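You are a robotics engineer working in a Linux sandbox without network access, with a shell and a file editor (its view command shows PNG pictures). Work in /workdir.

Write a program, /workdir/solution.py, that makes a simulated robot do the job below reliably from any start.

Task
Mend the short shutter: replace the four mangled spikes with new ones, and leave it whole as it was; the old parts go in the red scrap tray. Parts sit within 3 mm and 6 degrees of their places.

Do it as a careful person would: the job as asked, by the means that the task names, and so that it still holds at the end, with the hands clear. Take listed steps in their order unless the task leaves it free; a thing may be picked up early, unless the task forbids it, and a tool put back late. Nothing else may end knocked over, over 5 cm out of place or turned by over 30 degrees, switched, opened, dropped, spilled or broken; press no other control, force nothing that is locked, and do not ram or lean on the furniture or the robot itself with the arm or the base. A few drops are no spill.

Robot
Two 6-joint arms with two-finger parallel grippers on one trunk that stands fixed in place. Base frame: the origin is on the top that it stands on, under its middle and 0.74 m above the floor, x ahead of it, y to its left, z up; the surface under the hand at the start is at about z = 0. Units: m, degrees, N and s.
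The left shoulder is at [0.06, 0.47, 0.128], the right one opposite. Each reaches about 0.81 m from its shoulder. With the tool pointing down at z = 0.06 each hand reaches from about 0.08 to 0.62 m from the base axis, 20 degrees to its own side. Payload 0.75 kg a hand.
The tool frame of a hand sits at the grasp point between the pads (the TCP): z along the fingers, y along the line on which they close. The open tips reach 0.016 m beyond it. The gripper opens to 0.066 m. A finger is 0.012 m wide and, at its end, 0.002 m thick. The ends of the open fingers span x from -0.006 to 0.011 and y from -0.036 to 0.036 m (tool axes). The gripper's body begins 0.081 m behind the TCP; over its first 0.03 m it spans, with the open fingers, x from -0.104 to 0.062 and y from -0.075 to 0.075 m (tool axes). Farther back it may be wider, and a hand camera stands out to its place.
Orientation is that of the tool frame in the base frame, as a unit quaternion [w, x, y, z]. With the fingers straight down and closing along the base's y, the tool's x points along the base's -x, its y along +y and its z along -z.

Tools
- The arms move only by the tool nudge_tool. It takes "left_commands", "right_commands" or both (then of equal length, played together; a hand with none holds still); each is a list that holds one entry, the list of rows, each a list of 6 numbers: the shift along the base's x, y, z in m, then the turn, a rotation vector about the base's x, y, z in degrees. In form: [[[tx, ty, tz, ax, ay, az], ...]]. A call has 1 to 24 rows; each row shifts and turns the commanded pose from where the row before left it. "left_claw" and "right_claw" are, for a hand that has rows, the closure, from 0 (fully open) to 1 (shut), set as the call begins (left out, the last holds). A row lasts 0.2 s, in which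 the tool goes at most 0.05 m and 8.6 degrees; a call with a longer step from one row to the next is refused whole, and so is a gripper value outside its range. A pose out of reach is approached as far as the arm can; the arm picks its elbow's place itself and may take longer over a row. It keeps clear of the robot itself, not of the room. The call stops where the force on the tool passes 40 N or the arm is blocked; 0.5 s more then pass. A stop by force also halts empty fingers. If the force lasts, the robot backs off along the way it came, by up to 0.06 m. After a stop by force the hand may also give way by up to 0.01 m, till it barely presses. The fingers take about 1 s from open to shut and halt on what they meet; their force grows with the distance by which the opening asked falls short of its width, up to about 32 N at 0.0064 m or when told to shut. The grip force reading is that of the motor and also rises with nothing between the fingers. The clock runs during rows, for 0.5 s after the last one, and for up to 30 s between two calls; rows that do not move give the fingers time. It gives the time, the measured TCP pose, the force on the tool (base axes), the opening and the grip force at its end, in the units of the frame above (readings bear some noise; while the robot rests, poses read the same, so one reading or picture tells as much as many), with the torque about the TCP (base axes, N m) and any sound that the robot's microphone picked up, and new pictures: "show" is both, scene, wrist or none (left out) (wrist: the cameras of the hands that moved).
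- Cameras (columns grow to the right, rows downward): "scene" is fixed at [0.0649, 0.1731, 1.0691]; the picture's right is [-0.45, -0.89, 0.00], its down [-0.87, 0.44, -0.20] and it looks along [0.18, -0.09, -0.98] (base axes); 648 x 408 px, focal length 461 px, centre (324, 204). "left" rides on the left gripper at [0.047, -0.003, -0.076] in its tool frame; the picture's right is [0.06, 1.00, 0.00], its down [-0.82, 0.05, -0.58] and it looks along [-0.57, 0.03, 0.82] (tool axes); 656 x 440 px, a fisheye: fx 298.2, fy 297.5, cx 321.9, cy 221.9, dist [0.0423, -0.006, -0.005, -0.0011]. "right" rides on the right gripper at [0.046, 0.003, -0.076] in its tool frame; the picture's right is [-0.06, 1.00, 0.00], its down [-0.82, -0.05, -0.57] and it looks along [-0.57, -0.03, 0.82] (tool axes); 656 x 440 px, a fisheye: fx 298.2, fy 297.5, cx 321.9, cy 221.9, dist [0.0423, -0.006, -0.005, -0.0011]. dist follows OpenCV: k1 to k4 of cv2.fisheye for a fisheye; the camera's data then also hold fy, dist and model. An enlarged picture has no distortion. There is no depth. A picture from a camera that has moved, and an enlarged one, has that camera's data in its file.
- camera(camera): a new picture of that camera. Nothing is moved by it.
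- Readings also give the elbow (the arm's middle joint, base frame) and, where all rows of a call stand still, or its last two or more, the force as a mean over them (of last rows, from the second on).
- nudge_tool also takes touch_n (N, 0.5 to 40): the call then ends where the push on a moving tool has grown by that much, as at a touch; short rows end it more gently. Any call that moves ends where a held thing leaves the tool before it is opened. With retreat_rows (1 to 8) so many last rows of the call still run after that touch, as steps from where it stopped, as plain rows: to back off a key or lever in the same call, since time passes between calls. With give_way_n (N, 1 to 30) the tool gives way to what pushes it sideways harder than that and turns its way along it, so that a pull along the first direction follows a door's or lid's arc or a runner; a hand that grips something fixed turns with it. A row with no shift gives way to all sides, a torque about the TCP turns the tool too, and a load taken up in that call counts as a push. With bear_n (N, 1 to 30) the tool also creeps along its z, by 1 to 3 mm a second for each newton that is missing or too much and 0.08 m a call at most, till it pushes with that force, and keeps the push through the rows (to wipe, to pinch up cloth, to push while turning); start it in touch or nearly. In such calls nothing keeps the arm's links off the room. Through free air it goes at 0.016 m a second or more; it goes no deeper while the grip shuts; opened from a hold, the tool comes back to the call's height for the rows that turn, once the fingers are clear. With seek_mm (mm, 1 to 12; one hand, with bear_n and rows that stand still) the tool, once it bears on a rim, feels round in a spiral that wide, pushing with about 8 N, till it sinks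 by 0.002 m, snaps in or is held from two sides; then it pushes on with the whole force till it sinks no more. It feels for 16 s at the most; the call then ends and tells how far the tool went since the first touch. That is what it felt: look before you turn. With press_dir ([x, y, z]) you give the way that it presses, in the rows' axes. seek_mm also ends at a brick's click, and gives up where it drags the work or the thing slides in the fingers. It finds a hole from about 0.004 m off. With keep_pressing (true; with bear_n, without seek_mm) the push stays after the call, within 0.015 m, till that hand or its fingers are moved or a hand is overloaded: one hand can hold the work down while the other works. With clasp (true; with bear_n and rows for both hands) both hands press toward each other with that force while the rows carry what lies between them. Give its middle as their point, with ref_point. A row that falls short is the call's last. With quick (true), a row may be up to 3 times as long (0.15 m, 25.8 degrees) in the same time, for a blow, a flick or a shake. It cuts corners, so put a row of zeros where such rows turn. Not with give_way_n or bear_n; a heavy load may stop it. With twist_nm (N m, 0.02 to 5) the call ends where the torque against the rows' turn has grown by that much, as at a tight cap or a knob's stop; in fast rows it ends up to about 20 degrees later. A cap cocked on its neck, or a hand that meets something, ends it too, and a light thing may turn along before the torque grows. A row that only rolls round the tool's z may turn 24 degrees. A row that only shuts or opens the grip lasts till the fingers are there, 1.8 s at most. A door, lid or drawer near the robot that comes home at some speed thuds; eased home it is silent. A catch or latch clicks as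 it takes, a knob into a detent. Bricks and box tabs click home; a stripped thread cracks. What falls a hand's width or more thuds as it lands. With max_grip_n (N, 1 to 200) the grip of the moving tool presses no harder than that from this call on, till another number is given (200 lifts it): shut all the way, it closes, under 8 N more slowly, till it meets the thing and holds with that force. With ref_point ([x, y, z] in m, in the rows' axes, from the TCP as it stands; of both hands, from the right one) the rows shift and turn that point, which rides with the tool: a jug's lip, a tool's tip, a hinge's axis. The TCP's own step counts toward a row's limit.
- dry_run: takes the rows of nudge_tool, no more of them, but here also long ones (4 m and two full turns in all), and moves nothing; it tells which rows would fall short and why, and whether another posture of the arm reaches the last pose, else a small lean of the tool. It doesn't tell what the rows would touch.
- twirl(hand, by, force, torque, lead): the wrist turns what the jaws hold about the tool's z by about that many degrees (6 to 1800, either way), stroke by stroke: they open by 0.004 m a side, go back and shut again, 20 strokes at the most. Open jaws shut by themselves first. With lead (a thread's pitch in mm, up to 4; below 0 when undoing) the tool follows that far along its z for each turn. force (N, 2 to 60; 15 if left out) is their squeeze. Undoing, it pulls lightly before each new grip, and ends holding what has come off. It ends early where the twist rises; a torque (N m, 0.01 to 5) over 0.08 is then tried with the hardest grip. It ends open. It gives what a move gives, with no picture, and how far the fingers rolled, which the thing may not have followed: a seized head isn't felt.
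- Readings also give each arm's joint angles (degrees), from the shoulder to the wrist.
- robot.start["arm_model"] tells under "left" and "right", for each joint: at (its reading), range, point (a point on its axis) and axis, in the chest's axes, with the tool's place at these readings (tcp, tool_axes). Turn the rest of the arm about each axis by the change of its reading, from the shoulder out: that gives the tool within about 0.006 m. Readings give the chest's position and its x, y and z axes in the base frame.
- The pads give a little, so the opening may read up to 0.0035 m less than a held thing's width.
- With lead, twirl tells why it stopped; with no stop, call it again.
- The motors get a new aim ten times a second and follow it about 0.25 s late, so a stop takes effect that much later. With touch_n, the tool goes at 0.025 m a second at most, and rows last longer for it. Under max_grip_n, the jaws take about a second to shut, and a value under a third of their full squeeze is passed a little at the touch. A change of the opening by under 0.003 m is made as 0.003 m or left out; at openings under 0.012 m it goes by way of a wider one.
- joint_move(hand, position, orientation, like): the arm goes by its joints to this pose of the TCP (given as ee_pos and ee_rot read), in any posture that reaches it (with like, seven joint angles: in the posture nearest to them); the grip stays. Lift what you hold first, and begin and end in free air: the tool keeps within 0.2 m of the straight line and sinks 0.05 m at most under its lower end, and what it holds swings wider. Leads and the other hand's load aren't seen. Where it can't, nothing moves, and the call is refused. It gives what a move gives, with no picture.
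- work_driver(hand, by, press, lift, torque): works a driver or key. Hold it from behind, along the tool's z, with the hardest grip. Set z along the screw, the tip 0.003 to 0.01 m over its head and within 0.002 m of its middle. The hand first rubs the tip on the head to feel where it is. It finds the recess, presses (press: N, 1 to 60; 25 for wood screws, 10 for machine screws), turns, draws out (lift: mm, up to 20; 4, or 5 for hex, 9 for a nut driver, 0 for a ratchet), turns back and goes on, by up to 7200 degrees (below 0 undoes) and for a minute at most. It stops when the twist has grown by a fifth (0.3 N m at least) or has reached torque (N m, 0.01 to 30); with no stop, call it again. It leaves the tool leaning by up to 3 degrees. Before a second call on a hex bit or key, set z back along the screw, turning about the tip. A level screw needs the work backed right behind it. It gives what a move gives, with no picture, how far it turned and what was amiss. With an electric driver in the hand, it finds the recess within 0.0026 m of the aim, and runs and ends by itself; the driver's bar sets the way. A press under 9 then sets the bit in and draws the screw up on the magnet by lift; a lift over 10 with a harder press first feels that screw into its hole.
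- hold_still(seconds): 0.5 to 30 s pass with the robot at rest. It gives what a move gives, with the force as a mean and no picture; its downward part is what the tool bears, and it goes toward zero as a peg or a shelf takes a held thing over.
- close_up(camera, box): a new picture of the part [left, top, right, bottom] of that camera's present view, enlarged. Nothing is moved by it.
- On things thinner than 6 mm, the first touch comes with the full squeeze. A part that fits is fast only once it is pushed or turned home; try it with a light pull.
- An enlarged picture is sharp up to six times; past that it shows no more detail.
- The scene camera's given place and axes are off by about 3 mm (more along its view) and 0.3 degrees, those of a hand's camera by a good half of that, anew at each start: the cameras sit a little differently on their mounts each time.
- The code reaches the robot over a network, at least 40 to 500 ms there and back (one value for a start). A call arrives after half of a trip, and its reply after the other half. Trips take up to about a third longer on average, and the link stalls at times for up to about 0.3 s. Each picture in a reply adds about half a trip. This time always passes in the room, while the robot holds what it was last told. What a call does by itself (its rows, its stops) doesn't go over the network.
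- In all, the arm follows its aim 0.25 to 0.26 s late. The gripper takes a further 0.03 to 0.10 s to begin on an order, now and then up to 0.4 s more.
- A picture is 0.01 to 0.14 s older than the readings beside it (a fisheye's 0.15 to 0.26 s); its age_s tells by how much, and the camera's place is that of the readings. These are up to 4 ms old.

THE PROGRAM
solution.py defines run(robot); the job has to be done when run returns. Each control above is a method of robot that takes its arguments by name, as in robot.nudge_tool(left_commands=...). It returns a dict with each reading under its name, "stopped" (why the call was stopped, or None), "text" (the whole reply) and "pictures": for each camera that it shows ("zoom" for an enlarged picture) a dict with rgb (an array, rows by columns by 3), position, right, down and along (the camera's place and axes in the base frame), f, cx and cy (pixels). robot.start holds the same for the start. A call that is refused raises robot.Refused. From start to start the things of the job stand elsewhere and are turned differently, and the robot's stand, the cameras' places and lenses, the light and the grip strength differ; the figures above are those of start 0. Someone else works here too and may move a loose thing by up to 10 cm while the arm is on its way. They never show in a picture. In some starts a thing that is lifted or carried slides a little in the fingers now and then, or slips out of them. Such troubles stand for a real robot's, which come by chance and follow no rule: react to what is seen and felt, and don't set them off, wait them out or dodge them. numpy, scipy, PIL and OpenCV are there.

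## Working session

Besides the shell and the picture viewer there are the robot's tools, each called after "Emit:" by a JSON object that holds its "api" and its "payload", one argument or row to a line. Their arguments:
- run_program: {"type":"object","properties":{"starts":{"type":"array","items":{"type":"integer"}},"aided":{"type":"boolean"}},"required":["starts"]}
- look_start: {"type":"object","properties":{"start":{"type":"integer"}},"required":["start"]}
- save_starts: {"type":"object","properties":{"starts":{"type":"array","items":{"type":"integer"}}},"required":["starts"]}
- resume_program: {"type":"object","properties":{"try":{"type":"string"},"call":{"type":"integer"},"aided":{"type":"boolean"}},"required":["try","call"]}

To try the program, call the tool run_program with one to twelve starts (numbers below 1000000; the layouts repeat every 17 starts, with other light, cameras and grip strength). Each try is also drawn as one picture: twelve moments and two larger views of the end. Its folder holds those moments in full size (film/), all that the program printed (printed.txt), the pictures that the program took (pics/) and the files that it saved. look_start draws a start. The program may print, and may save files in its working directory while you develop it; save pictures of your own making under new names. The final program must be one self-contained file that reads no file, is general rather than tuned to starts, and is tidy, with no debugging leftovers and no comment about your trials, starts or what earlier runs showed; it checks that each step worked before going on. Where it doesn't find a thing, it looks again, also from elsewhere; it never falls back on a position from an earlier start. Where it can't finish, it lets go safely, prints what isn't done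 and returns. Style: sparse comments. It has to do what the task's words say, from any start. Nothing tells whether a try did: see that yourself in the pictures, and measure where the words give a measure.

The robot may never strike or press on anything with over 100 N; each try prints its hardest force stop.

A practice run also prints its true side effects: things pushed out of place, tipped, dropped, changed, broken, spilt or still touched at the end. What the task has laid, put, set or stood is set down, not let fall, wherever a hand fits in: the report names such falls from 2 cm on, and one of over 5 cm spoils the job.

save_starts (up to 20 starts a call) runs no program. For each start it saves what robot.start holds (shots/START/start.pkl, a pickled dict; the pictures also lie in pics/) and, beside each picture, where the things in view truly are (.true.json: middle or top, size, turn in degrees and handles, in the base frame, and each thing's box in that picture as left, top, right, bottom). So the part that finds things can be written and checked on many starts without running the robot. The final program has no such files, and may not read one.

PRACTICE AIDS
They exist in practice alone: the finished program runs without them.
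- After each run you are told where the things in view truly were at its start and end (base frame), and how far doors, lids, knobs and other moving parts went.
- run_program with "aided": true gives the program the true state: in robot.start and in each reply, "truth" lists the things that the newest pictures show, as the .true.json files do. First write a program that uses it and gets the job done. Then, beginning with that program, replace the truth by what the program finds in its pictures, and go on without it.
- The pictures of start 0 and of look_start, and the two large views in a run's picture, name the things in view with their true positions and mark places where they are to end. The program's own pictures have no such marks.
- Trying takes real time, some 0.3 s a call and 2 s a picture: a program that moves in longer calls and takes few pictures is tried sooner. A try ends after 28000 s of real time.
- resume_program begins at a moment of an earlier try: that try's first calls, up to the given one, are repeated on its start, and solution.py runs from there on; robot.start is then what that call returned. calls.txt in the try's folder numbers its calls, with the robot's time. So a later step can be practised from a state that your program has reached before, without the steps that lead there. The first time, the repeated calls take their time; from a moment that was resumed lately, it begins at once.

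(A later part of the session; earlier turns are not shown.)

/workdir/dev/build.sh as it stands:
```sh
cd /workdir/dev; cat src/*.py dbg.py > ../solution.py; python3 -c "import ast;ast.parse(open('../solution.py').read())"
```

```bash
cd /workdir; cat dev/src/b_shutter.py dev/src/b_spike.py dev/src/b_things.py; cat dev/lib.py dev/mont.py
```

```text
def shutter_outline(eye):
    """Points on the edges that show from eye, with their outward normals and their kinds."""
    (hx, hy), (ix, iy), (dx, dy) = SHUTTER, RECESS, DECK
    lines = []
    for s in (-1, 1):
        lines += [(0, s, hx, -hy, hy, DECK_Z if s * eye[0] > hx + 0.02 else RAIL_Z, 'outer'),
                  (0, -s, -ix, -iy, iy, RAIL_Z, 'inner'), (1, -s, -iy, -ix, ix, STILE_Z, 'inner'),
                  (0, s, dx, -dy, dy, DECK_Z, 'deck'), (1, s, dy, -dx, dx, DECK_Z, 'deck')]
        if s * eye[1] > hy + 0.02:
            lines.append((1, s, hy, -hx, hx, DECK_Z, 'outer'))
        else:
            lines += [(1, s, hy, -ix, ix, STILE_Z, 'outer'), (1, s, hy, -hx, -ix, RAIL_Z, 'outer'),
                      (1, s, hy, ix, hx, RAIL_Z, 'outer')]
    points, normals, kinds = [], [], []
    for axis, side, offset, low, high, z, kind in lines:
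        if kind == 'outer' and -0.003 < side * eye[axis] - offset <= 0.02:
            continue
        for t in np.arange(low + 0.002, high, 0.004):
            points.append([side * offset, t, z] if axis == 0 else [t, side * offset, z])
            normals.append(side * np.eye(3)[axis])
            kinds.append(kind)
    points, normals, kinds = np.array(points), np.array(normals), np.array(kinds)
    crossing = points + (eye - points) * (RAIL_Z + 0.002 - DECK_Z) / max(eye[2] - DECK_Z, 0.03)
    shown = (kinds != 'deck') | np.any(np.abs(crossing[:, :2]) > SHUTTER + 0.002, axis=1)
    return points[shown], normals[shown], kinds[shown]


def shutter_edges(view, shutter, reach):
    points, normals, kinds = shutter_outline(carry(np.linalg.inv(shutter), view.eye))
    outer, inner = (kinds == 'outer')[:, None], (kinds == 'inner')[:, None]

    def judge(within, beyond, change):
        a, b = blueness(within), blueness(beyond)
        strength = np.where(outer, change[..., 0] - change[..., 2], -change.mean(-1))
        rim = (a > -0.01) & (b < -0.01) & (b < a - 0.04) & (beyond.max(-1) > 80) & (strength > 4)
        recess = (a > 0.02) & (b > 0.02) & (strength > 1.5)
        deck = (a < -0.01) & (b < -0.01) & (within.max(-1) > 130) & (beyond.max(-1) > 65) & (strength > 3)
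        return strength, np.where(outer, rim, np.where(inner, recess, deck))

    normals = normals @ shutter[:3, :3].T
    good, found, across = view.edges(carry(shutter, points), np.cross(normals, UP), normals, reach, judge)
    return points[good], found[good], across[good]


def fit_edges(view, poses, spread, reaches):
    """Fits the parameters x of poses(x) = (camera, shutter) to the shutter's edges in view.

    Gives x, its covariance, and how many edge points and what share of them agree.
    """
    x, kept = np.zeros(len(spread)), view.pose
    for reach in reaches:
        view.pose, shutter = poses(x)
        points, found, across = shutter_edges(view, shutter, reach)

        def misfit(x):
            camera, shutter = poses(x)
            return ((view.pixels(carry(shutter, points), camera) - found) * across).sum(1)

        x, covariance = robust_fit(misfit, x, spread, max(0.5, reach / 5))
    view.pose = kept
    agree = int((np.abs(misfit(x)) < 0.7).sum())
    return x, covariance, agree, agree / max(len(points), 1)


def blue_votes(colour):
    """1 for blue, -1 for any other colour, 0 for the robot's black and the unseen."""
    blue = blueness(colour) > 0.015
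    return np.where(blue & (colour.max(-1) > 30), 1.0, np.where(colour.max(-1) > 85, -1.0, 0.0))


def rough_turn(view, shutter):
    """The turn of the camera that best lays the shutter's shape over the blue in view."""
    votes = blue_votes(view.image)
    points, normals, kinds = shutter_outline(carry(np.linalg.inv(shutter), view.eye))
    points, normals = points[kinds == 'outer'][::3], normals[kinds == 'outer'][::3]
    depths = (-0.02, -0.006, 0.006, 0.016)
    probes = carry(shutter, np.vstack([points + d * normals for d in depths]))
    signs = np.repeat(-np.sign(depths), len(points))

    def score(spin):
        pixels = view.pixels(probes, nudged(view.pose, np.r_[0, 0, 0, spin]))
        x, y = np.clip(pixels.round().astype(int), 0, view.size - 1).T
        return (votes[y, x] * signs * view.inside(pixels)).sum()

    best = np.zeros(3)
    for span, count in ((0.18, 11), (0.03, 5)):
        grid = np.stack(np.meshgrid(*[np.linspace(-span, span, count)] * 3), -1).reshape(-1, 3)
        best = max(best + grid, key=score)
    return best


def best_rectangle(votes, corner, cell, half, border):
    """The pose of the rectangle with the most votes inside it and against it in its border."""
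    radius = int(np.hypot(*(half + border)) / cell) + 1
    x, y = np.meshgrid(*[np.arange(-radius, radius + 1) * cell] * 2, indexing='ij')
    best = (-np.inf, None)
    for yaw in np.radians(np.arange(-90, 90, 3)):
        out = np.maximum(np.abs(x * np.cos(yaw) + y * np.sin(yaw)) - half[0],
                         np.abs(y * np.cos(yaw) - x * np.sin(yaw)) - half[1])
        inner, outer = out <= 0, (out > 0) & (out <= border)
        shape = (inner / inner.sum() - outer / outer.sum()).astype(np.float32) / 2
        score = cv2.filter2D(votes.astype(np.float32), -1, shape, borderType=cv2.BORDER_CONSTANT)
        place = np.unravel_index(score.argmax(), score.shape)
        if score[place] > best[0]:
            best = (score[place], pose_of(turn(yaw * UP), [*(corner + cell * np.array(place)), 0]))
    return best


def find_shutter(view):
    corner, cell = np.array([-0.05, -0.7]), 0.005
    votes = blue_votes(view.plan(corner, (160, 280), cell, RAIL_Z))
    score, guess = best_rectangle(votes, corner, cell, SHUTTER, 0.03)
    if score < 0.45:
        return None
    camera = view.pose

    def poses(x):
        return camera, nudged(guess, np.r_[x[:2], 0, 0, 0, x[2]])

    x, _, agree, _ = fit_edges(view, poses, np.diag([0.01, 0.01, 0.05]) ** 2, (8, 5, 3))
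    return poses(x)[1] if agree > 40 else None


def fit_fingers(view, gap):
    """The camera's true place in the tool frame, from the fingers' outline; None if unclear."""
    share = np.linspace(0.15, 0.85, 12)[:, None]
    points, tangents, outward = [], [], []
    for side in (-1, 1):
        corners = (FINGER_OUTLINE + [0, gap / 2, 0]) * [1, side, 1]
        for a, b, out in zip(corners, corners[1:], ([1, 0, 0], [0, -side, 0], [0, -side, 0])):
            points.append(a + share * (b - a))
            tangents += [unit(b - a)] * len(share)
            outward += [out] * len(share)
    points, tangents, outward = np.vstack(points), np.array(tangents), np.array(outward, float)

    def judge(within, beyond, change):
        strength = change.mean(-1)
        return strength, (within.max(-1) < 85) & (beyond.max(-1) > 1.7 * within.max(-1)) & (strength > 6)

    given, x = view.pose, np.zeros(3)
    for reach in (22, 8, 3):
        view.pose = nudged(given, np.r_[x, 0, 0, 0])
        good, found, across = view.edges(points, tangents, outward, reach, judge)

        def misfit(x):
            return ((view.pixels(points - x, given) - found) * across).sum(1)[good]

        x, _ = robust_fit(misfit, x, np.eye(3) * 0.003 ** 2, max(0.7, reach / 4))
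    return nudged(given, np.r_[x, 0, 0, 0]) if (np.abs(misfit(x)) < 1).sum() > 50 else None


def spike_at(head, axis):
    """The frame of a spike, with z from the middle of its head toward its tip."""
    axis = unit(np.asarray(axis, float))
    side = unit(np.cross(axis, np.eye(3)[np.abs(axis).argmin()]))
    return pose_of(np.array([side, np.cross(axis, side), axis]).T, head)


def swing_of(held):
    """By how many degrees a held spike is swung from the fingers' line toward the camera's side."""
    return np.degrees(np.arctan2(held[0, 2], held[2, 2]))


def is_new(colour):
    return blueness(colour) > 0.0


def is_old(colour):
    return (blueness(colour) < -0.02) & (colour[..., 1] > 0.8 * colour[..., 0])


def unlikeness(step):
    """The size of a colour step, in which hue weighs more than brightness."""
    shade = step.mean(-1)
    return np.sqrt(shade ** 2 + 6 * ((step - shade[..., None]) ** 2).sum(-1))


def contrast(a, b):
    return unlikeness(np.log((a + 12) / (b + 12)))


def silhouette(view, spike, profile, count):
    """Points round a convex part of the spike, in its frame, with their tangents and outward normals."""
    rims = np.vstack([ring(radius, 48) + z * UP for z, radius in profile])
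    pixels = view.pixels(carry(spike, rims))
    hull = cv2.convexHull(pixels.astype(np.float32), returnPoints=False)[:, 0]
    hull = np.r_[hull, hull[0]]
    run = np.r_[0, np.cumsum(np.linalg.norm(np.diff(pixels[hull], axis=0), axis=1))]
    points = np.array([np.interp(np.arange(count) / count * run[-1], run, c) for c in rims[hull].T]).T
    tangents = unit(np.roll(points, -1, 0) - np.roll(points, 1, 0))
    outward = unit(np.cross(tangents, points - carry(np.linalg.inv(spike), view.eye)))
    outward *= np.sign(((points - rims.mean(0)) * outward).sum(1))[:, None]
    return np.stack([points, tangents, outward], 1)


def spike_outline(view, spike, parts):
    sight = unit(-carry(np.linalg.inv(spike), view.eye))
    side = unit(np.cross(UP, sight))
    onward = np.cross(sight, side)
    head = silhouette(view, spike, HEAD_PROFILE, 48)
    lines = [head[(np.abs(head[:, 0] @ side) > 0.0055) | (head[:, 0] @ onward < 0)]]
    if 'shank' in parts:
        shank = silhouette(view, spike, SHANK_PROFILE, 40)
        clear = shank[:, 0] @ onward > (head[:, 0] @ onward).max() + 0.001
        lines.append(shank[clear & (np.abs(shank[:, 2] @ side) > 0.95)])
    if 'tip' in parts:
        tip = silhouette(view, spike, TIP_PROFILE, 32)
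        lines.append(tip[tip[:, 2] @ onward > 0.1])
    return np.vstack(lines).transpose(1, 0, 2)


def seek_head(view, spike, shifts, is_colour):
    """The spike at that of the shifts at which its head stands out best, and how clearly (up to 1)."""
    points, _, outward = spike_outline(view, spike, ())
    within, beyond = (view.at(carry(spike, points + d * outward) + shifts[:, None]) for d in (-0.001, 0.001))
    score = (np.minimum(contrast(within, beyond) / 0.4, 1) * is_colour(within)).mean(1)
    return nudged(spike, np.r_[shifts[score.argmax()], 0, 0, 0]), score.max()


def seek_axis(view, head, axes):
    """The spike along that of the axes which has a shank ending at the tip, and how clearly (up to 1)."""
    sight = unit(head + TIP * axes - view.eye)
    side = unit(np.cross(axes, sight))
    slant = np.clip(np.linalg.norm(np.cross(axes, sight), axis=1), 0.25, 1)
    end = np.maximum(0.0767 + 0.0029 * np.sqrt(1 - slant ** 2) / slant, 0.078)
    body = np.broadcast_to(np.linspace(0.025, 0.07, 16), (len(axes), 16))
    steps = np.linspace(0.0005, 0.004, 6) / slant[:, None]
    line = head + np.c_[body, end[:, None] - steps, end[:, None] + steps][..., None] * axes[:, None]

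    def band(*offsets):
        return np.mean([view.at(line + d * side[:, None]) for d in offsets], axis=0)

    present = np.minimum(*[contrast(band(0.001 * s, 0.002 * s), band(0.0055 * s)) for s in (-1, 1)])
    present = np.minimum(present / np.maximum(np.median(present[:, :22], axis=1, keepdims=True), 0.2), 1)
    score = (present[:, :16].mean(1) + present[:, 16:22].mean(1) - present[:, 22:].mean(1)) / 2
    near = (score > score.max() - 0.03) & (axes @ axes[score.argmax()] > np.cos(0.05))
    return spike_at(head, axes[near].mean(0)), score.max()


def fit_spike(view, spike, parts=(), sway=0.03):
    """Lays the outline on the edges in view; gives the spike and the share of the outline that agrees."""
    pixel = np.linalg.norm(spike[:3, 3] - view.eye) / view.focal[0]

    def judge(within, beyond, change):
        strength = unlikeness(change) / (within.mean((1, 2))[:, None] + 12)
        return strength, (strength > 0.012) & (np.maximum(within.max(-1), beyond.max(-1)) > 50)

    x, spread = np.zeros(6), np.diag([0.005] * 3 + [sway] * 3) ** 2
    for reach in (0.0016, 0.001, 0.0006):
        pose = nudged(spike, x)
        points, tangents, outward = spike_outline(view, pose, parts)
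        good, found, across = view.edges(carry(pose, points), tangents @ pose[:3, :3].T,
                                         outward @ pose[:3, :3].T, max(reach / pixel, 2), judge)

        def misfit(x):
            return ((view.pixels(carry(nudged(spike, x), points)) - found) * across).sum(1)[good]

        x, _ = robust_fit(misfit, x, spread, max(reach / 5 / pixel, 0.5))
    return nudged(spike, x), (np.abs(misfit(x)) < max(0.0003 / pixel, 0.7)).sum() / len(points)


def fit_standing(view, head):
    """The new spike that stands in the block with its head about there, or None."""
    shifts = grid((0.008, 0.001), (0.008, 0.001), (0.003, 0.003))
    spike, clarity = seek_head(view, spike_at(head, -UP), shifts, is_new)
    spike, share = fit_spike(view, spike, ['shank'])
    note('standing', 1000 * (spike[:3, 3] - head), clarity, share)
    return spike if clarity > 0.5 and share > 0.6 and abs(spike[2, 3] - STOCK_Z) < 0.008 else None


def fit_held(view, tool, held):
    """Where the new spike that is held by its head sits in the tool frame, or None."""
    shifts = grid((0.009, 0.0005), (0.004, 0.002)) @ np.array([view.pose[:3, 1], unit(carry(tool, held[:3, 3]) - view.eye)])
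    spike, _ = seek_head(view, tool @ held, shifts, is_new)
    swings, skews = np.radians(grid((24, 0.5), (5, 0.4))).T
    swings = swings + np.radians(swing_of(held))
    axes = unit(np.c_[np.sin(swings), np.tan(skews), np.cos(swings)]) @ tool[:3, :3].T
    spike, clarity = seek_axis(view, spike[:3, 3], axes)
    spike, share = fit_spike(view, spike, ['shank', 'tip'])
    found = np.linalg.inv(tool) @ spike
    note('held', 1000 * found[:3, 3], swing_of(found), np.degrees(found[1, 2]), clarity, share)
    return found if clarity > 0.55 and share > 0.55 else None


def fit_lying(view, middle, way, is_colour):
    """The spike that lies about there along that line, or None."""
    best, most = None, 0.45
    for sense in (way, -way):
        shifts = grid((0.016, 0.001), (0.003, 0.001)) @ np.array([sense, np.cross(UP, sense)])
        guess = spike_at(middle - 0.04 * sense + 0.003 * UP, sense - LYING_DIP * UP)
        spike, clarity = seek_head(view, guess, shifts, is_colour)
        axes = unit(np.array([level(heading(sense) + d) - LYING_DIP * UP for d in np.arange(-9, 9.1, 0.5)]))
        spike, length = seek_axis(view, spike[:3, 3], axes)
        note('lying', 1000 * spike[:3, 3], heading(spike[:3, 2]), clarity, length)
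        if length > 0.45 and clarity > most:
            best, most = spike, clarity
    return best


def peaks(score, least, spacing, count):
    """The places of the highest scores, at least spacing cells apart."""
    score, places = score.copy(), []
    while len(places) < count and score.max() > least:
        x, y = np.unravel_index(score.argmax(), score.shape)
        places.append(np.array([x, y]))
        cv2.circle(score, (int(y), int(x)), spacing, -1.0, -1)
    return places


def is_red(colour):
    return (colour[..., 0] > 1.9 * colour[..., 1]) & (colour[..., 0] > 55)


def is_wood(colour):
    red, green, blue = np.moveaxis(colour, -1, 0)
    return (red > 1.65 * blue) & (red > 1.15 * green) & (red < 1.9 * green) & (red > 60)


def find_tray(view):
    """The tray's floor, with x along its length."""
    corner, cell = np.array([-0.05, -0.65]), 0.004
    colour = view.plan(corner, (190, 220), cell, (TRAY_RIM_Z + TRAY_FLOOR_Z) / 2)
    votes = np.where(is_red(colour), 1.0, np.where(colour.max(-1) > 75, -1.0, 0.0))
    score, tray = best_rectangle(votes, corner, cell, TRAY, 0.02)
    return raised(tray, TRAY_FLOOR_Z) if score > 0.45 else None


def find_stock(view):
    """The heads of the new spikes that stand in the wooden block."""
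    corner, cell = np.array([0.0, -0.05]), 0.002
    blue = blueness(view.plan(corner, (360, 400), cell, STOCK_Z + HEAD_HALF)) > 0.0
    radius = np.linalg.norm(grid((0.02, cell), (0.02, cell)), axis=1).reshape(21, 21)
    inner, outer = radius < 0.007, (radius > 0.014) & (radius < 0.02)
    score = cv2.filter2D(blue.astype(np.float32), -1, inner / inner.sum() - outer / outer.sum())
    heads = [np.r_[corner + cell * place, STOCK_Z] for place in peaks(score, 0.55, 12, 12)]
    return [head for head in heads if is_wood(view.at([ring(0.017) + [*head[:2], BLOCK_Z]])).mean() > 0.3]


def find_hole(view, near):
    """The middle of the open hole at about that place, or None."""
    places = near + grid((0.004, 0.0004), (0.004, 0.0004), (0, 1))
    inner, outer = (view.at(places[:, None] + ring(radius)).mean(-1) for radius in (0.003, 0.0056))
    darkness = np.clip(1 - inner / (np.median(outer, axis=1, keepdims=True) + 5), 0, 0.5).mean(1)
    darkness -= np.clip(1 - outer / (np.median(outer, axis=1, keepdims=True) + 5), 0, 0.5).mean(1)
    return places[darkness > darkness.max() - 0.02].mean(0) if darkness.max() > 0.25 else None


def find_bars(view, middle, half, z, cell=0.0015):
    """Where a spike might lie at the level z, as pairs of middle and direction, the likeliest first."""
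    size = 2 * int((half + 0.07) / cell) + 1
    corner = middle[:2] - cell * (size // 2)
    plan = cv2.GaussianBlur(view.plan(corner, (size, size), cell, z), (0, 0), 0.001 / cell)
    shade = np.log(plan + 12)
    along = np.abs(np.arange(-0.066, 0.0661, cell))
    inner, outer = along < 0.036, along > 0.047
    shape = (inner / inner.sum() - 0.7 * outer / outer.sum())[:, None]
    best, way = np.zeros((size, size), np.float32), np.zeros((size, size))
    for yaw in range(-90, 90, 4):
        spin = cv2.getRotationMatrix2D((size // 2, size // 2), -yaw, 1)
        turned = cv2.warpAffine(shade, spin, (size, size), borderMode=cv2.BORDER_REPLICATE)
        sides = [turned - np.roll(turned, round(s * 0.0075 / cell), 1) for s in (-1, 1)]
        ridge = np.minimum(*map(unlikeness, sides)) * ((sides[0] * sides[1]).sum(-1) > 0)
        score = cv2.filter2D(np.minimum(ridge / 0.3, 1), -1, shape)
        score = cv2.warpAffine(score, spin, (size, size), flags=cv2.WARP_INVERSE_MAP | cv2.INTER_LINEAR)
        way[score > best], best = yaw, np.maximum(score, best)
    places = [p for p in peaks(best, 0.4, int(0.025 / cell), 12) if np.abs(p - size // 2).max() * cell <= half]
    return [(np.r_[corner + cell * p, z], level(way[tuple(p)])) for p in places]


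def free_lane(view, tray, yaw):
    """Where in the tray a spike's tip is best set down, for the spike to lie behind it along yaw."""
    strip = (grid((0.06, 0.008), (0.016, 0.008)) - [0.052, 0]) @ np.array([level(yaw), level(yaw + 90)])
    tips = carry(tray, grid((0.08, 0.004), (0.056, 0.004), (0, 1)))
    room = (TRAY - np.abs(carry(np.linalg.inv(tray), tips[:, None] + strip)[..., :2])).min((1, 2))
    free = is_red(view.at(tips[:, None] + strip)).mean(1)
    return tips[(60 * np.minimum(room, 0.018) + 2 * room + free).argmax()]


import pickle,glob,sys,os
exec(''.join(open(f).read() for f in sorted(glob.glob('/workdir/dev/src/*.py'))))
np.set_printoptions(precision=2,suppress=True,linewidth=170)
def load(path):
    d=pickle.load(open(path,'rb')); v=View.__new__(View); v.__dict__.update(d); v.image=d['image'].astype(np.float32) if d['image'].ndim==3 else cv2.GaussianBlur(cv2.imdecode(d['image'],1)[:,:,::-1].astype(np.float32),(0,0),0.7); return v
def draw(v,pts,img=None,col=(0,255,0),r=1):
    img=np.ascontiguousarray(v.image[:,:,::-1].astype(np.uint8)) if img is None else img
    for p in v.pixels(np.array(pts)).reshape(-1,2):
        if np.all(np.abs(p)<5000): cv2.circle(img,tuple(int(round(c*16)) for c in p),r*12,col,-1,cv2.LINE_AA,4)
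    return img
def note(*a): print(*a)
import sys
from PIL import Image, ImageDraw
def mont(files,out,cols=2,scale=1.0):
    ims=[Image.open(f).convert('RGB') for f in files]
    w=int(max(i.width for i in ims)*scale);h=int(max(i.height for i in ims)*scale)
    W=Image.new('RGB',(w*cols,h*((len(ims)+cols-1)//cols)))
    for k,(i,f) in enumerate(zip(ims,files)):
        i=i.resize((int(i.width*scale),int(i.height*scale)),Image.LANCZOS)
        ImageDraw.Draw(i).text((3,3),f.split('/')[-1],fill=(255,255,0))
        W.paste(i,((k%cols)*w,(k//cols)*h))
    W.save(out)
if __name__=='__main__':
    mont(sys.argv[4:],sys.argv[1],int(sys.argv[2]),float(sys.argv[3]))
```

```bash
cd /workdir; cat dev/t_plan.py; ls shots runs; ls shots/0; cat start0/pics/000_scene.true.json 2>/dev/null | head -c 2500; ls start0/pics
```

```text
from lib import *
import json,time
for s in range(17):
    st=pickle.load(open('../shots/%d/start.pkl'%s,'rb'))
    d=json.load(open(glob.glob('/workdir/shots/%d/pics/*scene*.true.json'%s)[0])); d=d if isinstance(d,list) else d.get('things',d)
    g=lambda n:[t for t in d if t['name']==n]
    J=Job(type('R',(),{'start':st})); J.shutter=pose_of(np.eye(3),[*g('short shutter')[0]['centre'][:2],0]); t0=time.time()
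    o=[[J.lean_for(c) for c in ((-1,-1),(1,-1),(1,1),(-1,1))]]
    for c in ((-1,-1),(1,-1),(1,1),(-1,1)):
        arm=J.left if c[1]>0 else J.right; hole=J.hole(c); head=np.r_[hole[:2],SEATED_Z]
        def poses(ch):
            p=hand_at(head,attitude(*ch),grip_point(ch[1],.0068)); return p,raised(p,.088)
        ch=arm.easiest([((arm.bearing(hole)+dd,l),l/20+abs(dd)/30) for dd in (0,-25,25) for l in range(0,41,5)],poses); o.append((ch[1],round(arm.effort(*poses(ch)),1)))
    arm=J.left; r=[]
    for b in sorted(g('blue spike'),key=lambda t:t['centre'][0])[:2]:
      for lean in (25,37):
        head=np.r_[b['centre'][:2],STOCK_Z]
        def poses(y):
            p=hand_at(head,attitude(y,lean),J.STOCK_GRIP); return p,raised(p,.1)
        y=arm.easiest([(arm.bearing(head)+dd,(dd/90)**2) for dd in range(-120,121,20)],poses); r.append(None if y is None else (round(y),round(arm.effort(*poses(y)),1)))
    arm=J.right; t=g('spike tray')[0]; held=spike_at([.0045,0,.01],UP)
    def poses(y):
        tip=np.array(t['top'])+.05*level(y); return raised(lowering(held,tip,y,0),.03),lowering(held,tip,y,1)
    y=arm.easiest([(t['yaw']+90+dd,(wrapped(dd,180)/30)**2) for dd in range(0,360,15)],poses); r.append(('tray',None if y is None else (y-t['yaw']-90,round(arm.effort(*poses(y)),1))))
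    arm=J.left; mid=np.clip(0.02-J.shutter[1,3],-.05,.05); tip=carry(J.shutter,[0,mid-.052,PANEL_Z]); r.append(('panel',round(arm.effort(raised(lowering(held,tip,-90,0),.03),lowering(held,tip,-90,1)),1)))
    print(s,*str((o,r)).replace('np.float64','').split(),'%.1fs'%(time.time()-t0))
runs:
002_start10
003_start0
004_start0
005_start0
005_start11
006_start0
007_start0
008_start0

shots:
0
1
10
11
12
13
14
15
16
2
3
4
5
6
7
8
9
pics
start.pkl
000_left.json
000_left.png
000_right.json
000_right.png
000_scene.json
000_scene.png
```

```bash
cd /workdir; sh dev/build.sh; wc -l solution.py
```

```text
1367 solution.py
```

Emit:
{"api": "run_program", "payload": {
  "starts": [0],
  "aided": true
}}

```text
start 0: the program ran to its end; ended at 229 s after 148 calls; force stops 0; side effects: spike is still touched; picture: runs/009_start0/film.png
truly, at the start (base frame, m): short shutter middle [0.348, 0.1, 0.067], turned -90.0 degrees; blue spike middle [0.252, 0.382, 0.045], turned -94.0 degrees; blue spike middle [0.301, 0.378, 0.045], turned -94.0 degrees; blue spike middle [0.353, 0.374, 0.045], turned -94.0 degrees; blue spike middle [0.407, 0.37, 0.045], turned -94.0 degrees; mangled spike middle [0.258, 0.24, 0.046], turned -90.0 degrees; mangled spike middle [0.438, 0.24, 0.046], turned -90.0 degrees; mangled spike middle [0.258, -0.04, 0.046], turned -90.0 degrees; mangled spike middle [0.438, -0.04, 0.046], turned -90.0 degrees; spike tray top [0.325, -0.214, 0.004], turned -78.0 degrees; tank cover middle [0.433, -0.425, 0.02], turned -90.0 degrees; thumb nut middle [0.288, -0.452, 0.008], turned -90.0 degrees; thumb nut middle [0.288, -0.51, 0.008], turned -90.0 degrees; thumb nut middle [0.288, -0.394, 0.008], turned -90.0 degrees; paint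 tank middle [0.328, -0.645, 0.071], turned -90.0 degrees; thumb nut middle [0.288, -0.336, 0.008], turned -90.0 degrees
truly, at the end (base frame, m): short shutter middle [0.347, 0.101, 0.067], turned -90.0 degrees; blue spike middle [0.252, 0.382, 0.045], turned -95.0 degrees; blue spike middle [0.302, 0.377, 0.045], turned -95.0 degrees; blue spike middle [0.279, 0.5, 0.255], turned -98.0 degrees; blue spike middle [0.258, -0.04, 0.047], turned -174.0 degrees; mangled spike middle [0.258, 0.24, 0.046], turned -90.0 degrees; mangled spike middle [0.438, 0.24, 0.046], turned -90.0 degrees; mangled spike middle [0.32, -0.225, 0.011], turned -84.0 degrees; mangled spike middle [0.334, -0.235, 0.017], turned -98.0 degrees; spike tray top [0.326, -0.214, 0.004], turned -78.0 degrees; paint tank middle [0.328, -0.645, 0.071], turned -90.0 degrees; thumb nut middle [0.288, -0.51, 0.008], turned -90.0 degrees; thumb nut middle [0.288, -0.452, 0.008], turned -90.0 degrees; thumb nut middle [0.288, -0.394, 0.008], turned -90.0 degrees; flat brown box inner wall middle [0.303, 0.546, 0.002], turned to -0.0 degrees (shut 90.0, open 0.0); flat brown box wall top middle [0.303, 0.575, 0.002], turned to -0.0 degrees (shut 90.0, open 0.0)
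truly, parts that move: flat brown box inner wall turns from 90 (shut) to 0 (open) degrees: -0 at the start, -0 to -0 on the way, -0 at the end; flat brown box wall top turns from 90 (shut) to 0 (open) degrees: -0 at the start, -0 to -0 on the way, -0 at the end; flat brown box front wall turns from 90 (shut) to 0 (open) degrees: -0 at the start, -0 to -0 on the way, -0 at the end; flat brown box left front ear turns from 90 (shut) to 0 (open) degrees: -0 at the start, -0 to -0 on the way, -0 at the end; flat brown box right front ear turns from 90 (shut) to 0 (open) degrees: -0 at the start, -0 to -0 on the way, -0 at the end
Not finished: the hole is out of reach
```

```bash
cd /workdir; cut -c1-190 runs/009_start0/log.txt | grep -v truth | head -260
```

```text
== park left
    1 l t 2.10 n 7 p [299.8 500.6 279.6] yaw 0 ln 5.0 F [11.1, -0.2, 8.0] g 0.07   
== park right
    2 r t 4.20 n 7 p [ 302.  -499.8  280. ] yaw -0 ln 5.1 F [8.3, -1.3, 3.9] g 0.07   
  scene v001_s
== calibrate left
    4 l t 7.70 n 11 p [327.9 247.9 258.8] yaw -39 ln 0.4 F [-7.5, 8.5, -7.8] g 0.07   
    5 l t 8.50 n 1 p [328.  247.7 259. ] yaw -39 ln 0.4 F [-8.4, 7.6, -6.4] g 0.07   
  look v002_l True 560 1.00 [ 6.06  4.03  1.43 -1.96  2.11 -0.29] 3.70
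    6 l t 11.20 n 8 p [264.  206.2 200.4] yaw -22 ln 9.9 F [7.6, -10.2, 4.3] g 0.07   
    7 l t 12.10 n 1 p [263.9 206.4 200.4] yaw -22 ln 9.9 F [7.4, -10.7, 3.8] g 0.07   
  look v003_l True 347 0.98 [-0.08  1.7  -0.47 -0.07  0.15 -0.  ] 1.45
    8 l t 15.90 n 15 p [374.5 202.1 207.3] yaw -73 ln 20.2 F [-10.8, 6.8, -5.2] g 0.07   
    9 l t 16.80 n 1 p [374.8 202.1 207.5] yaw -73 ln 20.3 F [-10.2, 6.3, -4.5] g 0.07   
  look v004_l True 469 1.00 [-1.01 -0.04 -0.03 -0.18 -0.09  0.26] 1.80
== calibrate right
== park left
    10 l t 20.30 n 13 p [299.8 498.5 286.2] yaw -0 ln 5.3 F [2.2, 0.1, -7.8] g 0.07   
    11 r t 24.40 n 17 p [308.3 -70.2 251.9] yaw 58 ln 9.3 F [-8.6, -13.8, -9.2] g 0.07   
    12 r t 25.40 n 1 p [308.4 -70.  252. ] yaw 58 ln 9.3 F [-8.0, -13.3, -8.9] g 0.07   
  look v005_r True 508 0.89 [ 4.82 -1.71  2.9   1.98  1.72  2.25] 2.93
    13 r t 28.10 n 8 p [262.4  -3.6 200.8] yaw 36 ln 10.0 F [-5.7, -16.5, -5.3] g 0.07   
    14 r t 28.90 n 1 p [262.6  -3.1 201. ] yaw 36 ln 10.0 F [-6.1, -16.2, -6.1] g 0.07   
  look v006_r True 388 0.99 [ 0.81  1.02  1.11 -0.04  0.23  0.06] 2.98
    15 r t 33.00 n 15 p [382.7 -24.6 194.2] yaw 87 ln 29.8 F [7.8, 9.3, 0.0] g 0.07   
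    16 r t 33.80 n 1 p [382.7 -24.5 194.5] yaw 87 ln 29.8 F [2.9, 4.0, -3.9] g 0.07   
  look v007_r True 491 1.00 [-0.85  0.5  -1.03 -0.09 -0.2   0.16] 2.94
== pull right (-1, -1)
    17 r t 35.20 n 1 p [382.  -24.6 193.5] yaw 87 ln 29.8 F [4.1, 5.9, -1.8] g 0.03   
    18 r t 37.90 n 10 p [262.6 -35.5 141.5] yaw 66 ln 0.9 F [1.0, 1.9, 5.0] g 0.03   
    19 r t 38.70 n 1 p [262.6 -35.4 140.6] yaw 66 ln 0.9 F [0.8, 2.4, 4.9] g 0.03   
  look v008_r True 362 0.98 [-0.49  0.42  0.43 -0.02  0.03  0.05] 1.08
  zoom v009_z
seated [-0.14  0.17  1.49] 1.00 64.95 0
    21 r t 40.70 n 5 p [262.4 -35.1 104.3] yaw 65 ln 0.3 F [0.7, 2.1, 5.4] g 0.03   
    22 r t 41.50 n 1 p [262.4 -35.3 104. ] yaw 65 ln 0.3 F [-2.0, -2.7, -0.8] g 0.03   
    23 r t 42.40 n 1 p [263.3 -35.2 104.1] yaw 65 ln 0.4 F [-2.6, -3.9, -1.6] g 0.03   
    24 r t 43.30 n 1 p [264.2 -35.  104.1] yaw 65 ln 0.4 F [-3.9, -9.0, -1.7] g 0.03   
    25 r t 44.30 n 2 p [266.  -31.7  95.4] yaw 65 ln 0.7 F [1.7, 1.7, 6.0] g 0.03   
    26 r t 45.10 n 1 p [265.7 -32.5  94.1] yaw 65 ln 0.4 F [2.0, 3.9, 3.9] g 0.03   
    27 r t 46.00 n 1 p [265.2 -33.5  94. ] yaw 65 ln 0.2 F [3.6, 4.4, 7.7] g 0.03   
    28 r t 47.20 n 1 p [264.1 -33.8  94. ] yaw 65 ln 0.1 F [3.8, 4.2, 6.0] g 0.02   
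    29 r t 50.60 n 14 p [263.2 -34.1 127.9] yaw 65 ln 0.6 F [0.7, -0.6, -8.0] g 0.02 HEARD pop  
    30 r t 52.60 n 7 p [264.8 -31.3 182. ] yaw 65 ln 0.3 F [-0.3, -0.3, -6.8] g 0.02   
== scrap right None
    31 r t 55.30 n 10 p [ 314.3 -248.5  223.8] yaw 70 ln 10.6 F [8.7, 8.6, 4.7] g 0.02   
    32 r t 56.20 n 1 p [ 314.2 -248.6  223.8] yaw 70 ln 10.7 F [9.0, 7.7, 4.5] g 0.02   
  look v010_r True 312 0.99 [ 1.21 -0.08  0.4  -0.07 -0.08 -0.03] 1.35
== lay right [ 0.38 -0.22  0.  ] 9.00
    33 r t 62.40 n 24 p [ 327.  -232.7  171.2] yaw 8 ln 47.3 F [-2.2, 1.2, 5.9] g 0.02   
    34 r t 63.60 n 3 p [ 328.  -233.4  104.7] yaw 8 ln 45.3 F [-1.1, 2.4, 4.5] g 0.02   
    35 r t 65.10 n 4 p [ 324.8 -232.5   77.8] yaw 9 ln 44.8 F [0.6, 0.6, 5.5] g 0.02   
    36 r t 66.40 n 1 p [ 324.3 -232.7   76.9] yaw 9 ln 44.8 F [0.5, 2.1, 5.3] g 0.02   
    37 r t 69.60 n 12 p [ 304.  -233.6   49.6] yaw 9 ln 29.5 F [-5.0, -8.1, -0.1] g 0.02   
    38 r t 72.20 n 10 p [ 295.3 -236.1   26.3] yaw 9 ln 17.1 F [-5.9, -8.2, 0.0] g 0.02   
    39 r t 73.70 n 1 p [ 295.9 -236.4   26.2] yaw 9 ln 17.2 F [2.4, 1.9, 0.1] g 0.03   
    40 r t 75.10 n 4 p [ 295.3 -235.4   55.1] yaw 9 ln 16.7 F [1.3, -1.2, -9.6] g 0.03   
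== fetch 25
== park right
    41 r t 78.80 n 15 p [ 303.4 -499.5  281. ] yaw -0 ln 5.2 F [-6.8, 2.9, -8.5] g 0.03   
    42 l t 80.00 n 1 p [298.3 499.  292.1] yaw -0 ln 6.3 F [2.3, 0.1, 2.5] g 0.04   
    43 l t 83.00 n 11 p [412.6 371.3 119. ] yaw 4 ln 23.8 F [1.2, -0.1, 6.2] g 0.04   
    44 l t 83.80 n 1 p [412.6 371.2 117.7] yaw 4 ln 23.7 F [0.4, -0.6, 6.4] g 0.04   
  look v011_l True 79 1.00 [ 1.15 -0.78  0.65 -0.21 -0.01  0.17] 2.09
  zoom v012_z
standing [0.87 1.35 1.77] 1.00 1.00
    46 l t 85.30 n 2 p [413.3 371.5 101.9] yaw 4 ln 25.1 F [1.1, -1.5, 6.3] g 0.04   
    47 l t 86.30 n 2 p [414.1 372.7  92. ] yaw 5 ln 25.0 F [1.5, -0.2, 6.6] g 0.04   
    48 l t 87.10 n 1 p [413.7 372.4  90.2] yaw 4 ln 24.7 F [-3.9, 2.0, 3.6] g 0.04   
    49 l t 88.30 n 1 p [414.2 371.8  90. ] yaw 4 ln 24.9 F [1.8, -1.0, 6.5] g 0.02   
    50 l t 89.60 n 3 p [417.9 370.2 110.9] yaw 4 ln 25.0 F [1.7, -0.2, -9.8] g 0.02   
    51 l t 91.00 n 4 p [413.  370.5 140.6] yaw 5 ln 25.0 F [0.6, 0.4, -8.8] g 0.02   
== insert left (-1, -1)
    52 l t 95.30 n 18 p [264.8 -35.9 183. ] yaw -68 ln 27.3 F [-2.9, 5.4, 1.6] g 0.02   
    53 l t 96.10 n 1 p [264.9 -36.2 183. ] yaw -68 ln 27.4 F [-1.6, 5.1, 0.8] g 0.02   
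  look v013_l True 183 0.97 [-1.14  0.94 -0.63 -0.09  0.02 -0.06] 1.84
  zoom v014_z
held [4.33 0.31 2.78] 34.13 -0.76 0.92 0.73
hole [ 0.32 -0.2  -0.  ]
    55 l t 98.00 n 4 p [262.5 -43.9 184.6] yaw -69 ln 33.7 F [7.3, -17.8, 1.6] g 0.02   
    56 l t 98.80 n 1 p [262.3 -44.  185.1] yaw -69 ln 33.9 F [5.9, -13.8, 0.8] g 0.02   
  look v015_l True 159 0.96 [-0.35  0.63 -0.02 -0.02 -0.04 -0.06] 1.83
  zoom v016_z
held [3.19 0.12 5.64] 28.01 0.33 0.91 0.79
hole [ 0.18  0.36 -0.  ]
    58 l t 100.70 n 4 p [260.7 -38.1 196.6] yaw -68 ln 28.7 F [-6.2, 16.1, -6.6] g 0.02   
    59 l t 101.50 n 1 p [260.8 -38.2 196.8] yaw -68 ln 28.7 F [-5.6, 14.6, -5.5] g 0.02   
  look v017_l True 178 0.97 [ 0.24  0.17 -0.17 -0.03 -0.03 -0.04] 0.66
  zoom v018_z
held [3.18 0.12 5.67] 28.05 0.33 0.90 0.81
hole [-0.32  0.    0.  ]
    61 l t 103.20 n 3 p [261.8 -37.  178.5] yaw -68 ln 27.9 F [-0.2, -2.0, 5.8] g 0.02   
    62 l t 104.20 n 2 p [263.3 -37.5 168.3] yaw -69 ln 28.3 F [-0.1, -3.9, 6.0] g 0.02   
    63 l t 105.00 n 1 p [262.2 -37.1 165.7] yaw -69 ln 27.8 F [-2.4, 6.5, 0.9] g 0.02   
    64 l t 105.80 n 1 p [262.7 -38.8 170.7] yaw -69 ln 28.1 F [-5.4, 15.5, -5.1] g 0.02   
    65 l t 107.00 n 5 p [262.9 -37.6 168.9] yaw -69 ln 27.7 F [-3.8, 8.8, -4.3] g 0.02  STOP stopped in row 2 (left hand): the force on the tool changed by as much as was asked; the commande
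TROUBLE insert the spike does not go in
== withdraw left
    66 l t 108.30 n 3 p [263.8 -41.2 200.2] yaw -69 ln 27.8 F [-2.6, 6.0, -7.3] g 0.02   
== insert left (-1, -1)
    67 l t 109.50 n 3 p [261.2 -37.4 182.5] yaw -68 ln 26.8 F [4.5, -13.3, 3.1] g 0.02   
    68 l t 110.30 n 1 p [261.  -37.3 182.2] yaw -68 ln 26.8 F [4.4, -12.9, 4.5] g 0.02   
  look v019_l True 186 0.97 [-0.05 -0.1  -0.07 -0.03 -0.   -0.04] 0.86
  zoom v020_z
held [ 3.79 -0.18  3.53] 34.64 1.10 0.88 0.73
hole [0.35 0.05 0.  ]
    70 l t 112.40 n 5 p [262.8 -39.4 190.5] yaw -68 ln 34.8 F [6.4, -18.1, 2.6] g 0.02   
    71 l t 113.20 n 1 p [262.6 -39.1 190.6] yaw -68 ln 34.9 F [4.2, -13.5, 1.1] g 0.02   
  look v021_l True 164 0.98 [-0.15 -0.03 -0.18 -0.02  0.01 -0.04] 0.40
  zoom v022_z
held [3.25 0.09 5.56] 27.99 0.39 0.90 0.78
hole [0.13 0.13 0.  ]
    73 l t 115.00 n 4 p [262.8 -38.  196.1] yaw -68 ln 28.7 F [-5.6, 16.5, -5.9] g 0.02   
    74 l t 115.90 n 1 p [262.8 -38.1 196.2] yaw -68 ln 28.7 F [-5.6, 15.6, -5.0] g 0.02   
  look v023_l True 181 0.99 [ 0.25  0.3  -0.04 -0.03 -0.02  0.01] 0.61
  zoom v024_z
held [3.22 0.11 5.57] 28.04 0.37 0.91 0.81
hole [-0.25 -0.15 -0.  ]
    76 l t 117.60 n 3 p [262.7 -37.3 179. ] yaw -68 ln 28.2 F [1.9, -2.6, 5.5] g 0.02   
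    77 l t 118.60 n 2 p [261.1 -38.1 169. ] yaw -68 ln 27.9 F [1.8, -2.0, 6.0] g 0.02   
    78 l t 119.40 n 1 p [261.6 -38.  168. ] yaw -68 ln 27.9 F [-3.1, 5.5, 1.2] g 0.02   
    79 l t 120.20 n 1 p [262.2 -37.8 167.7] yaw -68 ln 27.9 F [-2.5, 5.5, 1.2] g 0.02   
    80 l t 121.40 n 4 p [262.3 -37.7 165.2] yaw -68 ln 27.8 F [-2.4, 7.1, -4.6] g 0.02  STOP stopped in row 2 (left hand): the force on the tool changed by as much as was asked; the commande
TROUBLE insert the spike does not go in
== withdraw left
    81 l t 122.60 n 3 p [264.5 -39.9 194.4] yaw -68 ln 27.5 F [-2.7, 3.4, -8.0] g 0.02   
== insert left (-1, -1)
    82 l t 123.90 n 3 p [263.8 -38.1 185.1] yaw -68 ln 27.4 F [5.1, -12.7, 3.4] g 0.02   
    83 l t 124.70 n 1 p [263.7 -38.1 184.9] yaw -68 ln 27.4 F [5.4, -11.7, 3.8] g 0.02   
  look v025_l True 185 0.99 [-0.01  0.   -0.05 -0.03  0.   -0.01] 0.26
  zoom v026_z
held [3.14 0.12 5.77] 28.14 0.37 0.91 0.81
hole [ 0.4 -0.   0. ]
    85 l t 126.00 n 1 p [261.6 -37.9 178.8] yaw -68 ln 28.0 F [7.7, -19.3, 3.2] g 0.02   
    86 l t 127.00 n 2 p [262.6 -38.3 173.9] yaw -68 ln 28.8 F [0.0, -2.5, 3.6] g 0.02   
    87 l t 127.90 n 1 p [261.8 -36.8 170.6] yaw -69 ln 28.4 F [2.5, -3.8, 4.6] g 0.02   
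    88 l t 128.80 n 1 p [262.4 -36.  169.2] yaw -69 ln 28.2 F [-0.1, 2.5, 2.2] g 0.02   
    89 l t 129.60 n 1 p [262.7 -37.7 170. ] yaw -68 ln 28.8 F [0.9, -2.3, 5.5] g 0.02   
    90 l t 131.00 n 4 p [261.7 -37.8 150.5] yaw -68 ln 28.3 F [1.5, -2.4, 6.0] g 0.02   
    91 l t 132.50 n 4 p [261.9 -37.8 135.6] yaw -68 ln 28.1 F [0.0, -3.3, 6.2] g 0.02   
    92 l t 133.90 n 4 p [262.  -38.1 116.8] yaw -68 ln 28.4 F [0.3, -2.1, 5.0] g 0.02   
    93 l t 135.30 n 4 p [261.7 -37.5 100.3] yaw -68 ln 28.5 F [2.0, -3.5, 5.4] g 0.02   
    94 l t 136.30 n 1 p [261.7 -37.2  97.2] yaw -68 ln 28.1 F [-2.8, 6.3, 3.8] g 0.03   
    95 l t 137.80 n 4 p [262.9 -39.8 121. ] yaw -68 ln 27.5 F [-0.4, 0.0, -7.4] g 0.03   
== pull right (1, -1)
== park left
    96 l t 142.90 n 22 p [302.9 498.2 296.4] yaw -0 ln 5.9 F [-8.0, -2.1, -9.7] g 0.03   
    97 r t 144.00 n 1 p [ 303.9 -500.4  282.7] yaw -0 ln 5.1 F [0.8, 0.8, 0.7] g 0.03   
    98 r t 148.60 n 19 p [437.9 -39.7 127.7] yaw 48 ln 14.5 F [2.0, 2.1, 5.4] g 0.03   
    99 r t 149.40 n 1 p [437.9 -39.8 127.1] yaw 48 ln 14.5 F [1.9, 2.4, 3.7] g 0.03   
  look v027_r True 186 0.95 [ 0.08  0.09 -0.72 -0.09  0.12 -0.06] 2.02
  zoom v028_z
seated [0.4  0.1  0.82] 0.95 48.48 15
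    101 r t 151.00 n 3 p [444.4 -37.6 104.8] yaw 49 ln 15.0 F [1.8, 3.7, 5.3] g 0.03   
    102 r t 151.80 n 1 p [443.7 -36.5 105.3] yaw 49 ln 14.9 F [-13.7, -16.0, -5.3] g 0.03   
    103 r t 152.90 n 2 p [442.1 -37.9  95.1] yaw 48 ln 14.8 F [9.6, 11.0, 9.7] g 0.03   
    104 r t 154.10 n 1 p [442.9 -38.2  95.3] yaw 48 ln 15.2 F [10.6, 11.1, 8.6] g 0.02   
    105 r t 157.60 n 14 p [444.6 -35.  138.3] yaw 49 ln 15.0 F [-5.0, -5.5, -5.2] g 0.02 HEARD pop  
    106 r t 159.40 n 6 p [443.3 -36.1 181.6] yaw 49 ln 14.9 F [-16.2, -19.0, -8.0] g 0.02   
== scrap right None
    107 r t 162.60 n 12 p [ 318.3 -243.7  225.4] yaw 70 ln 10.8 F [8.3, 7.8, 2.6] g 0.02   
    108 r t 163.40 n 1 p [ 318.2 -243.9  225.3] yaw 70 ln 10.7 F [8.8, 7.1, 2.7] g 0.02   
  look v029_r True 318 0.99 [-0.14 -0.01 -0.18 -0.01 -0.01  0.01] 0.09
== lay right [ 0.39 -0.23  0.  ] 9.00
    109 r t 169.60 n 24 p [ 339.6 -235.3  113.9] yaw 9 ln 45.1 F [-0.8, 1.0, 6.4] g 0.02   
    110 r t 170.80 n 3 p [ 341.3 -234.2   90.5] yaw 9 ln 44.8 F [-1.1, 2.1, 5.3] g 0.02   
    111 r t 172.20 n 1 p [ 340.9 -234.8   89.2] yaw 9 ln 44.8 F [-0.2, -0.7, 3.1] g 0.02   
    112 r t 175.40 n 12 p [ 307.1 -236.1   60. ] yaw 9 ln 29.2 F [-6.9, -8.5, 1.4] g 0.02   
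    113 r t 178.60 n 10 p [ 297.7 -238.1   29.1] yaw 9 ln 17.4 F [-3.3, -4.2, 3.1] g 0.02   
    114 r t 179.50 n 1 p [ 297.8 -238.1   28.9] yaw 9 ln 17.5 F [-0.9, -1.8, 9.3] g 0.02   
    115 r t 181.30 n 1 p [ 297.6 -238.1   28.7] yaw 8 ln 17.3 F [0.5, 1.7, -0.2] g 0.03   
    116 r t 182.80 n 4 p [ 293.2 -239.6   51.5] yaw 9 ln 16.5 F [-1.0, 0.5, -8.0] g 0.03   
== fetch 29
== park right
    117 r t 186.70 n 16 p [ 304.2 -499.7  282.8] yaw -0 ln 4.7 F [-7.7, 1.0, -8.5] g 0.03   
    118 l t 187.70 n 1 p [304.6 499.  298. ] yaw -0 ln 5.9 F [-0.1, -1.8, 0.5] g 0.04   
    119 l t 190.70 n 11 p [348.4 376.8 125.7] yaw 2 ln 29.3 F [0.1, 1.0, 7.0] g 0.04   
    120 l t 191.50 n 1 p [348.2 377.  123.9] yaw 2 ln 29.3 F [0.3, 1.0, 6.6] g 0.04   
  look v030_l True 92 1.00 [-0.13  0.35  0.67 -0.    0.03  0.01] 0.79
  zoom v031_z
standing [5.02 0.81 1.87] 1.00 0.98
    122 l t 193.10 n 3 p [356.1 371.4 105.3] yaw 2 ln 28.9 F [-0.5, -1.7, 7.0] g 0.04   
    123 l t 194.20 n 1 p [358.  375.8 102.2] yaw 2 ln 28.5 F [-4.1, 0.4, 1.5] g 0.04   
    124 l t 195.20 n 2 p [359.5 376.7  92.3] yaw 2 ln 29.2 F [1.4, 0.2, 7.0] g 0.04   
    125 l t 196.00 n 1 p [357.5 374.9  90.2] yaw 2 ln 28.9 F [1.7, -1.2, 5.0] g 0.04   
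    126 l t 197.20 n 1 p [357.2 374.4  90. ] yaw 2 ln 28.9 F [1.2, 0.7, 5.7] g 0.02   
    127 l t 198.50 n 3 p [359.2 375.  112.8] yaw 2 ln 29.2 F [0.6, -1.9, -9.8] g 0.02   
    128 l t 200.00 n 4 p [359.2 374.1 140.5] yaw 2 ln 29.0 F [2.2, 0.2, -9.7] g 0.02   
== insert left (1, -1)
    129 l t 204.50 n 19 p [444.5 -36.8 180.7] yaw -53 ln 27.9 F [-13.2, 19.6, -5.9] g 0.02   
    130 l t 205.30 n 1 p [444.5 -37.  180.9] yaw -53 ln 27.9 F [-12.5, 18.4, -5.5] g 0.02   
  look v032_l True 90 0.96 [-0.52 -0.4   0.72 -0.08 -0.02 -0.02] 1.13
  zoom v033_z
held [2.27 0.1  5.93] 28.47 0.74 0.88 0.81
hole [ 0.4   0.32 -0.  ]
    132 l t 206.60 n 1 p [443.5 -39.2 166. ] yaw -53 ln 27.7 F [18.3, -25.6, 5.5] g 0.02   
    133 l t 207.40 n 1 p [441.4 -38.4 169.5] yaw -53 ln 28.3 F [18.4, -25.7, 6.4] g 0.02   
    134 l t 208.90 n 4 p [441.7 -36.6 150. ] yaw -53 ln 28.7 F [17.6, -24.8, 3.7] g 0.02   
    135 l t 210.80 n 4 p [440.6 -36.6 141.9] yaw -53 ln 28.6 F [-0.7, 2.4, -2.2] g 0.02  STOP stopped in row 3 (left hand): the force on the tool changed by as much as was asked; the command
TROUBLE insert the spike does not go in
== withdraw left
    136 l t 212.60 n 6 p [440.4 -37.4 203.9] yaw -53 ln 30.3 F [-12.2, 16.9, -9.4] g 0.02   
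== insert left (1, -1)
    137 l t 213.90 n 3 p [441.2 -38.3 193.1] yaw -53 ln 28.3 F [-3.0, 6.5, 1.0] g 0.02   
    138 l t 214.70 n 1 p [441.2 -38.3 192.9] yaw -53 ln 28.3 F [0.7, 0.5, 3.2] g 0.02   
  look v034_l False 85 0.66 [ 0.4  -0.38 -0.37  0.12  0.04  0.01] 2.18
  zoom v035_z
held [2.32 0.08 5.85] 27.02 0.58 0.85 0.85
hole [-0.4  0.   0. ]
    140 l t 216.20 n 2 p [441.5 -37.8 177.1] yaw -53 ln 27.1 F [3.0, -2.4, 4.9] g 0.02   
    141 l t 217.20 n 1 p [440.7 -38.1 161.7] yaw -53 ln 26.4 F [12.6, -16.7, 2.9] g 0.02   
    142 l t 218.10 n 1 p [441.  -38.5 166.4] yaw -53 ln 26.7 F [-2.6, 4.6, -6.4] g 0.02   
    143 l t 219.20 n 4 p [441.6 -39.3 160.2] yaw -53 ln 26.9 F [13.9, -18.5, 5.7] g 0.02  STOP stopped in row 2 (left hand): the force on the tool changed by as much as was asked; the comman
TROUBLE insert the spike does not go in
== withdraw left
    144 l t 220.80 n 4 p [441.6 -39.2 184.8] yaw -53 ln 28.0 F [3.9, -6.3, -1.4] g 0.02   
== insert left (1, -1)
    145 l t 222.00 n 3 p [440.3 -37.  208.6] yaw -53 ln 28.6 F [-6.3, 6.8, -4.6] g 0.02   
    146 l t 222.80 n 1 p [440.4 -36.8 208.7] yaw -53 ln 28.6 F [-9.0, 10.6, -5.6] g 0.02   
  look v036_l False 70 0.63 [ 0.34 -0.33 -0.18  0.06  0.01  0.  ] 0.59
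  zoom v037_z
held [0.5  0.19 9.9 ] 21.05 1.21 0.79 0.59
hole [-0.76  0.53  0.  ]
TROUBLE insert the left arm cannot reach there
== withdraw left
== insert left (1, -1)
TROUBLE insert the hole is out of reach
== withdraw left
== insert left (1, -1)
TROUBLE insert the hole is out of reach
== withdraw left
== park left
    148 l t 228.50 n 21 p [300.4 500.6 297.1] yaw -0 ln 6.5 F [2.2, -1.4, -7.7] g 0.02   
```

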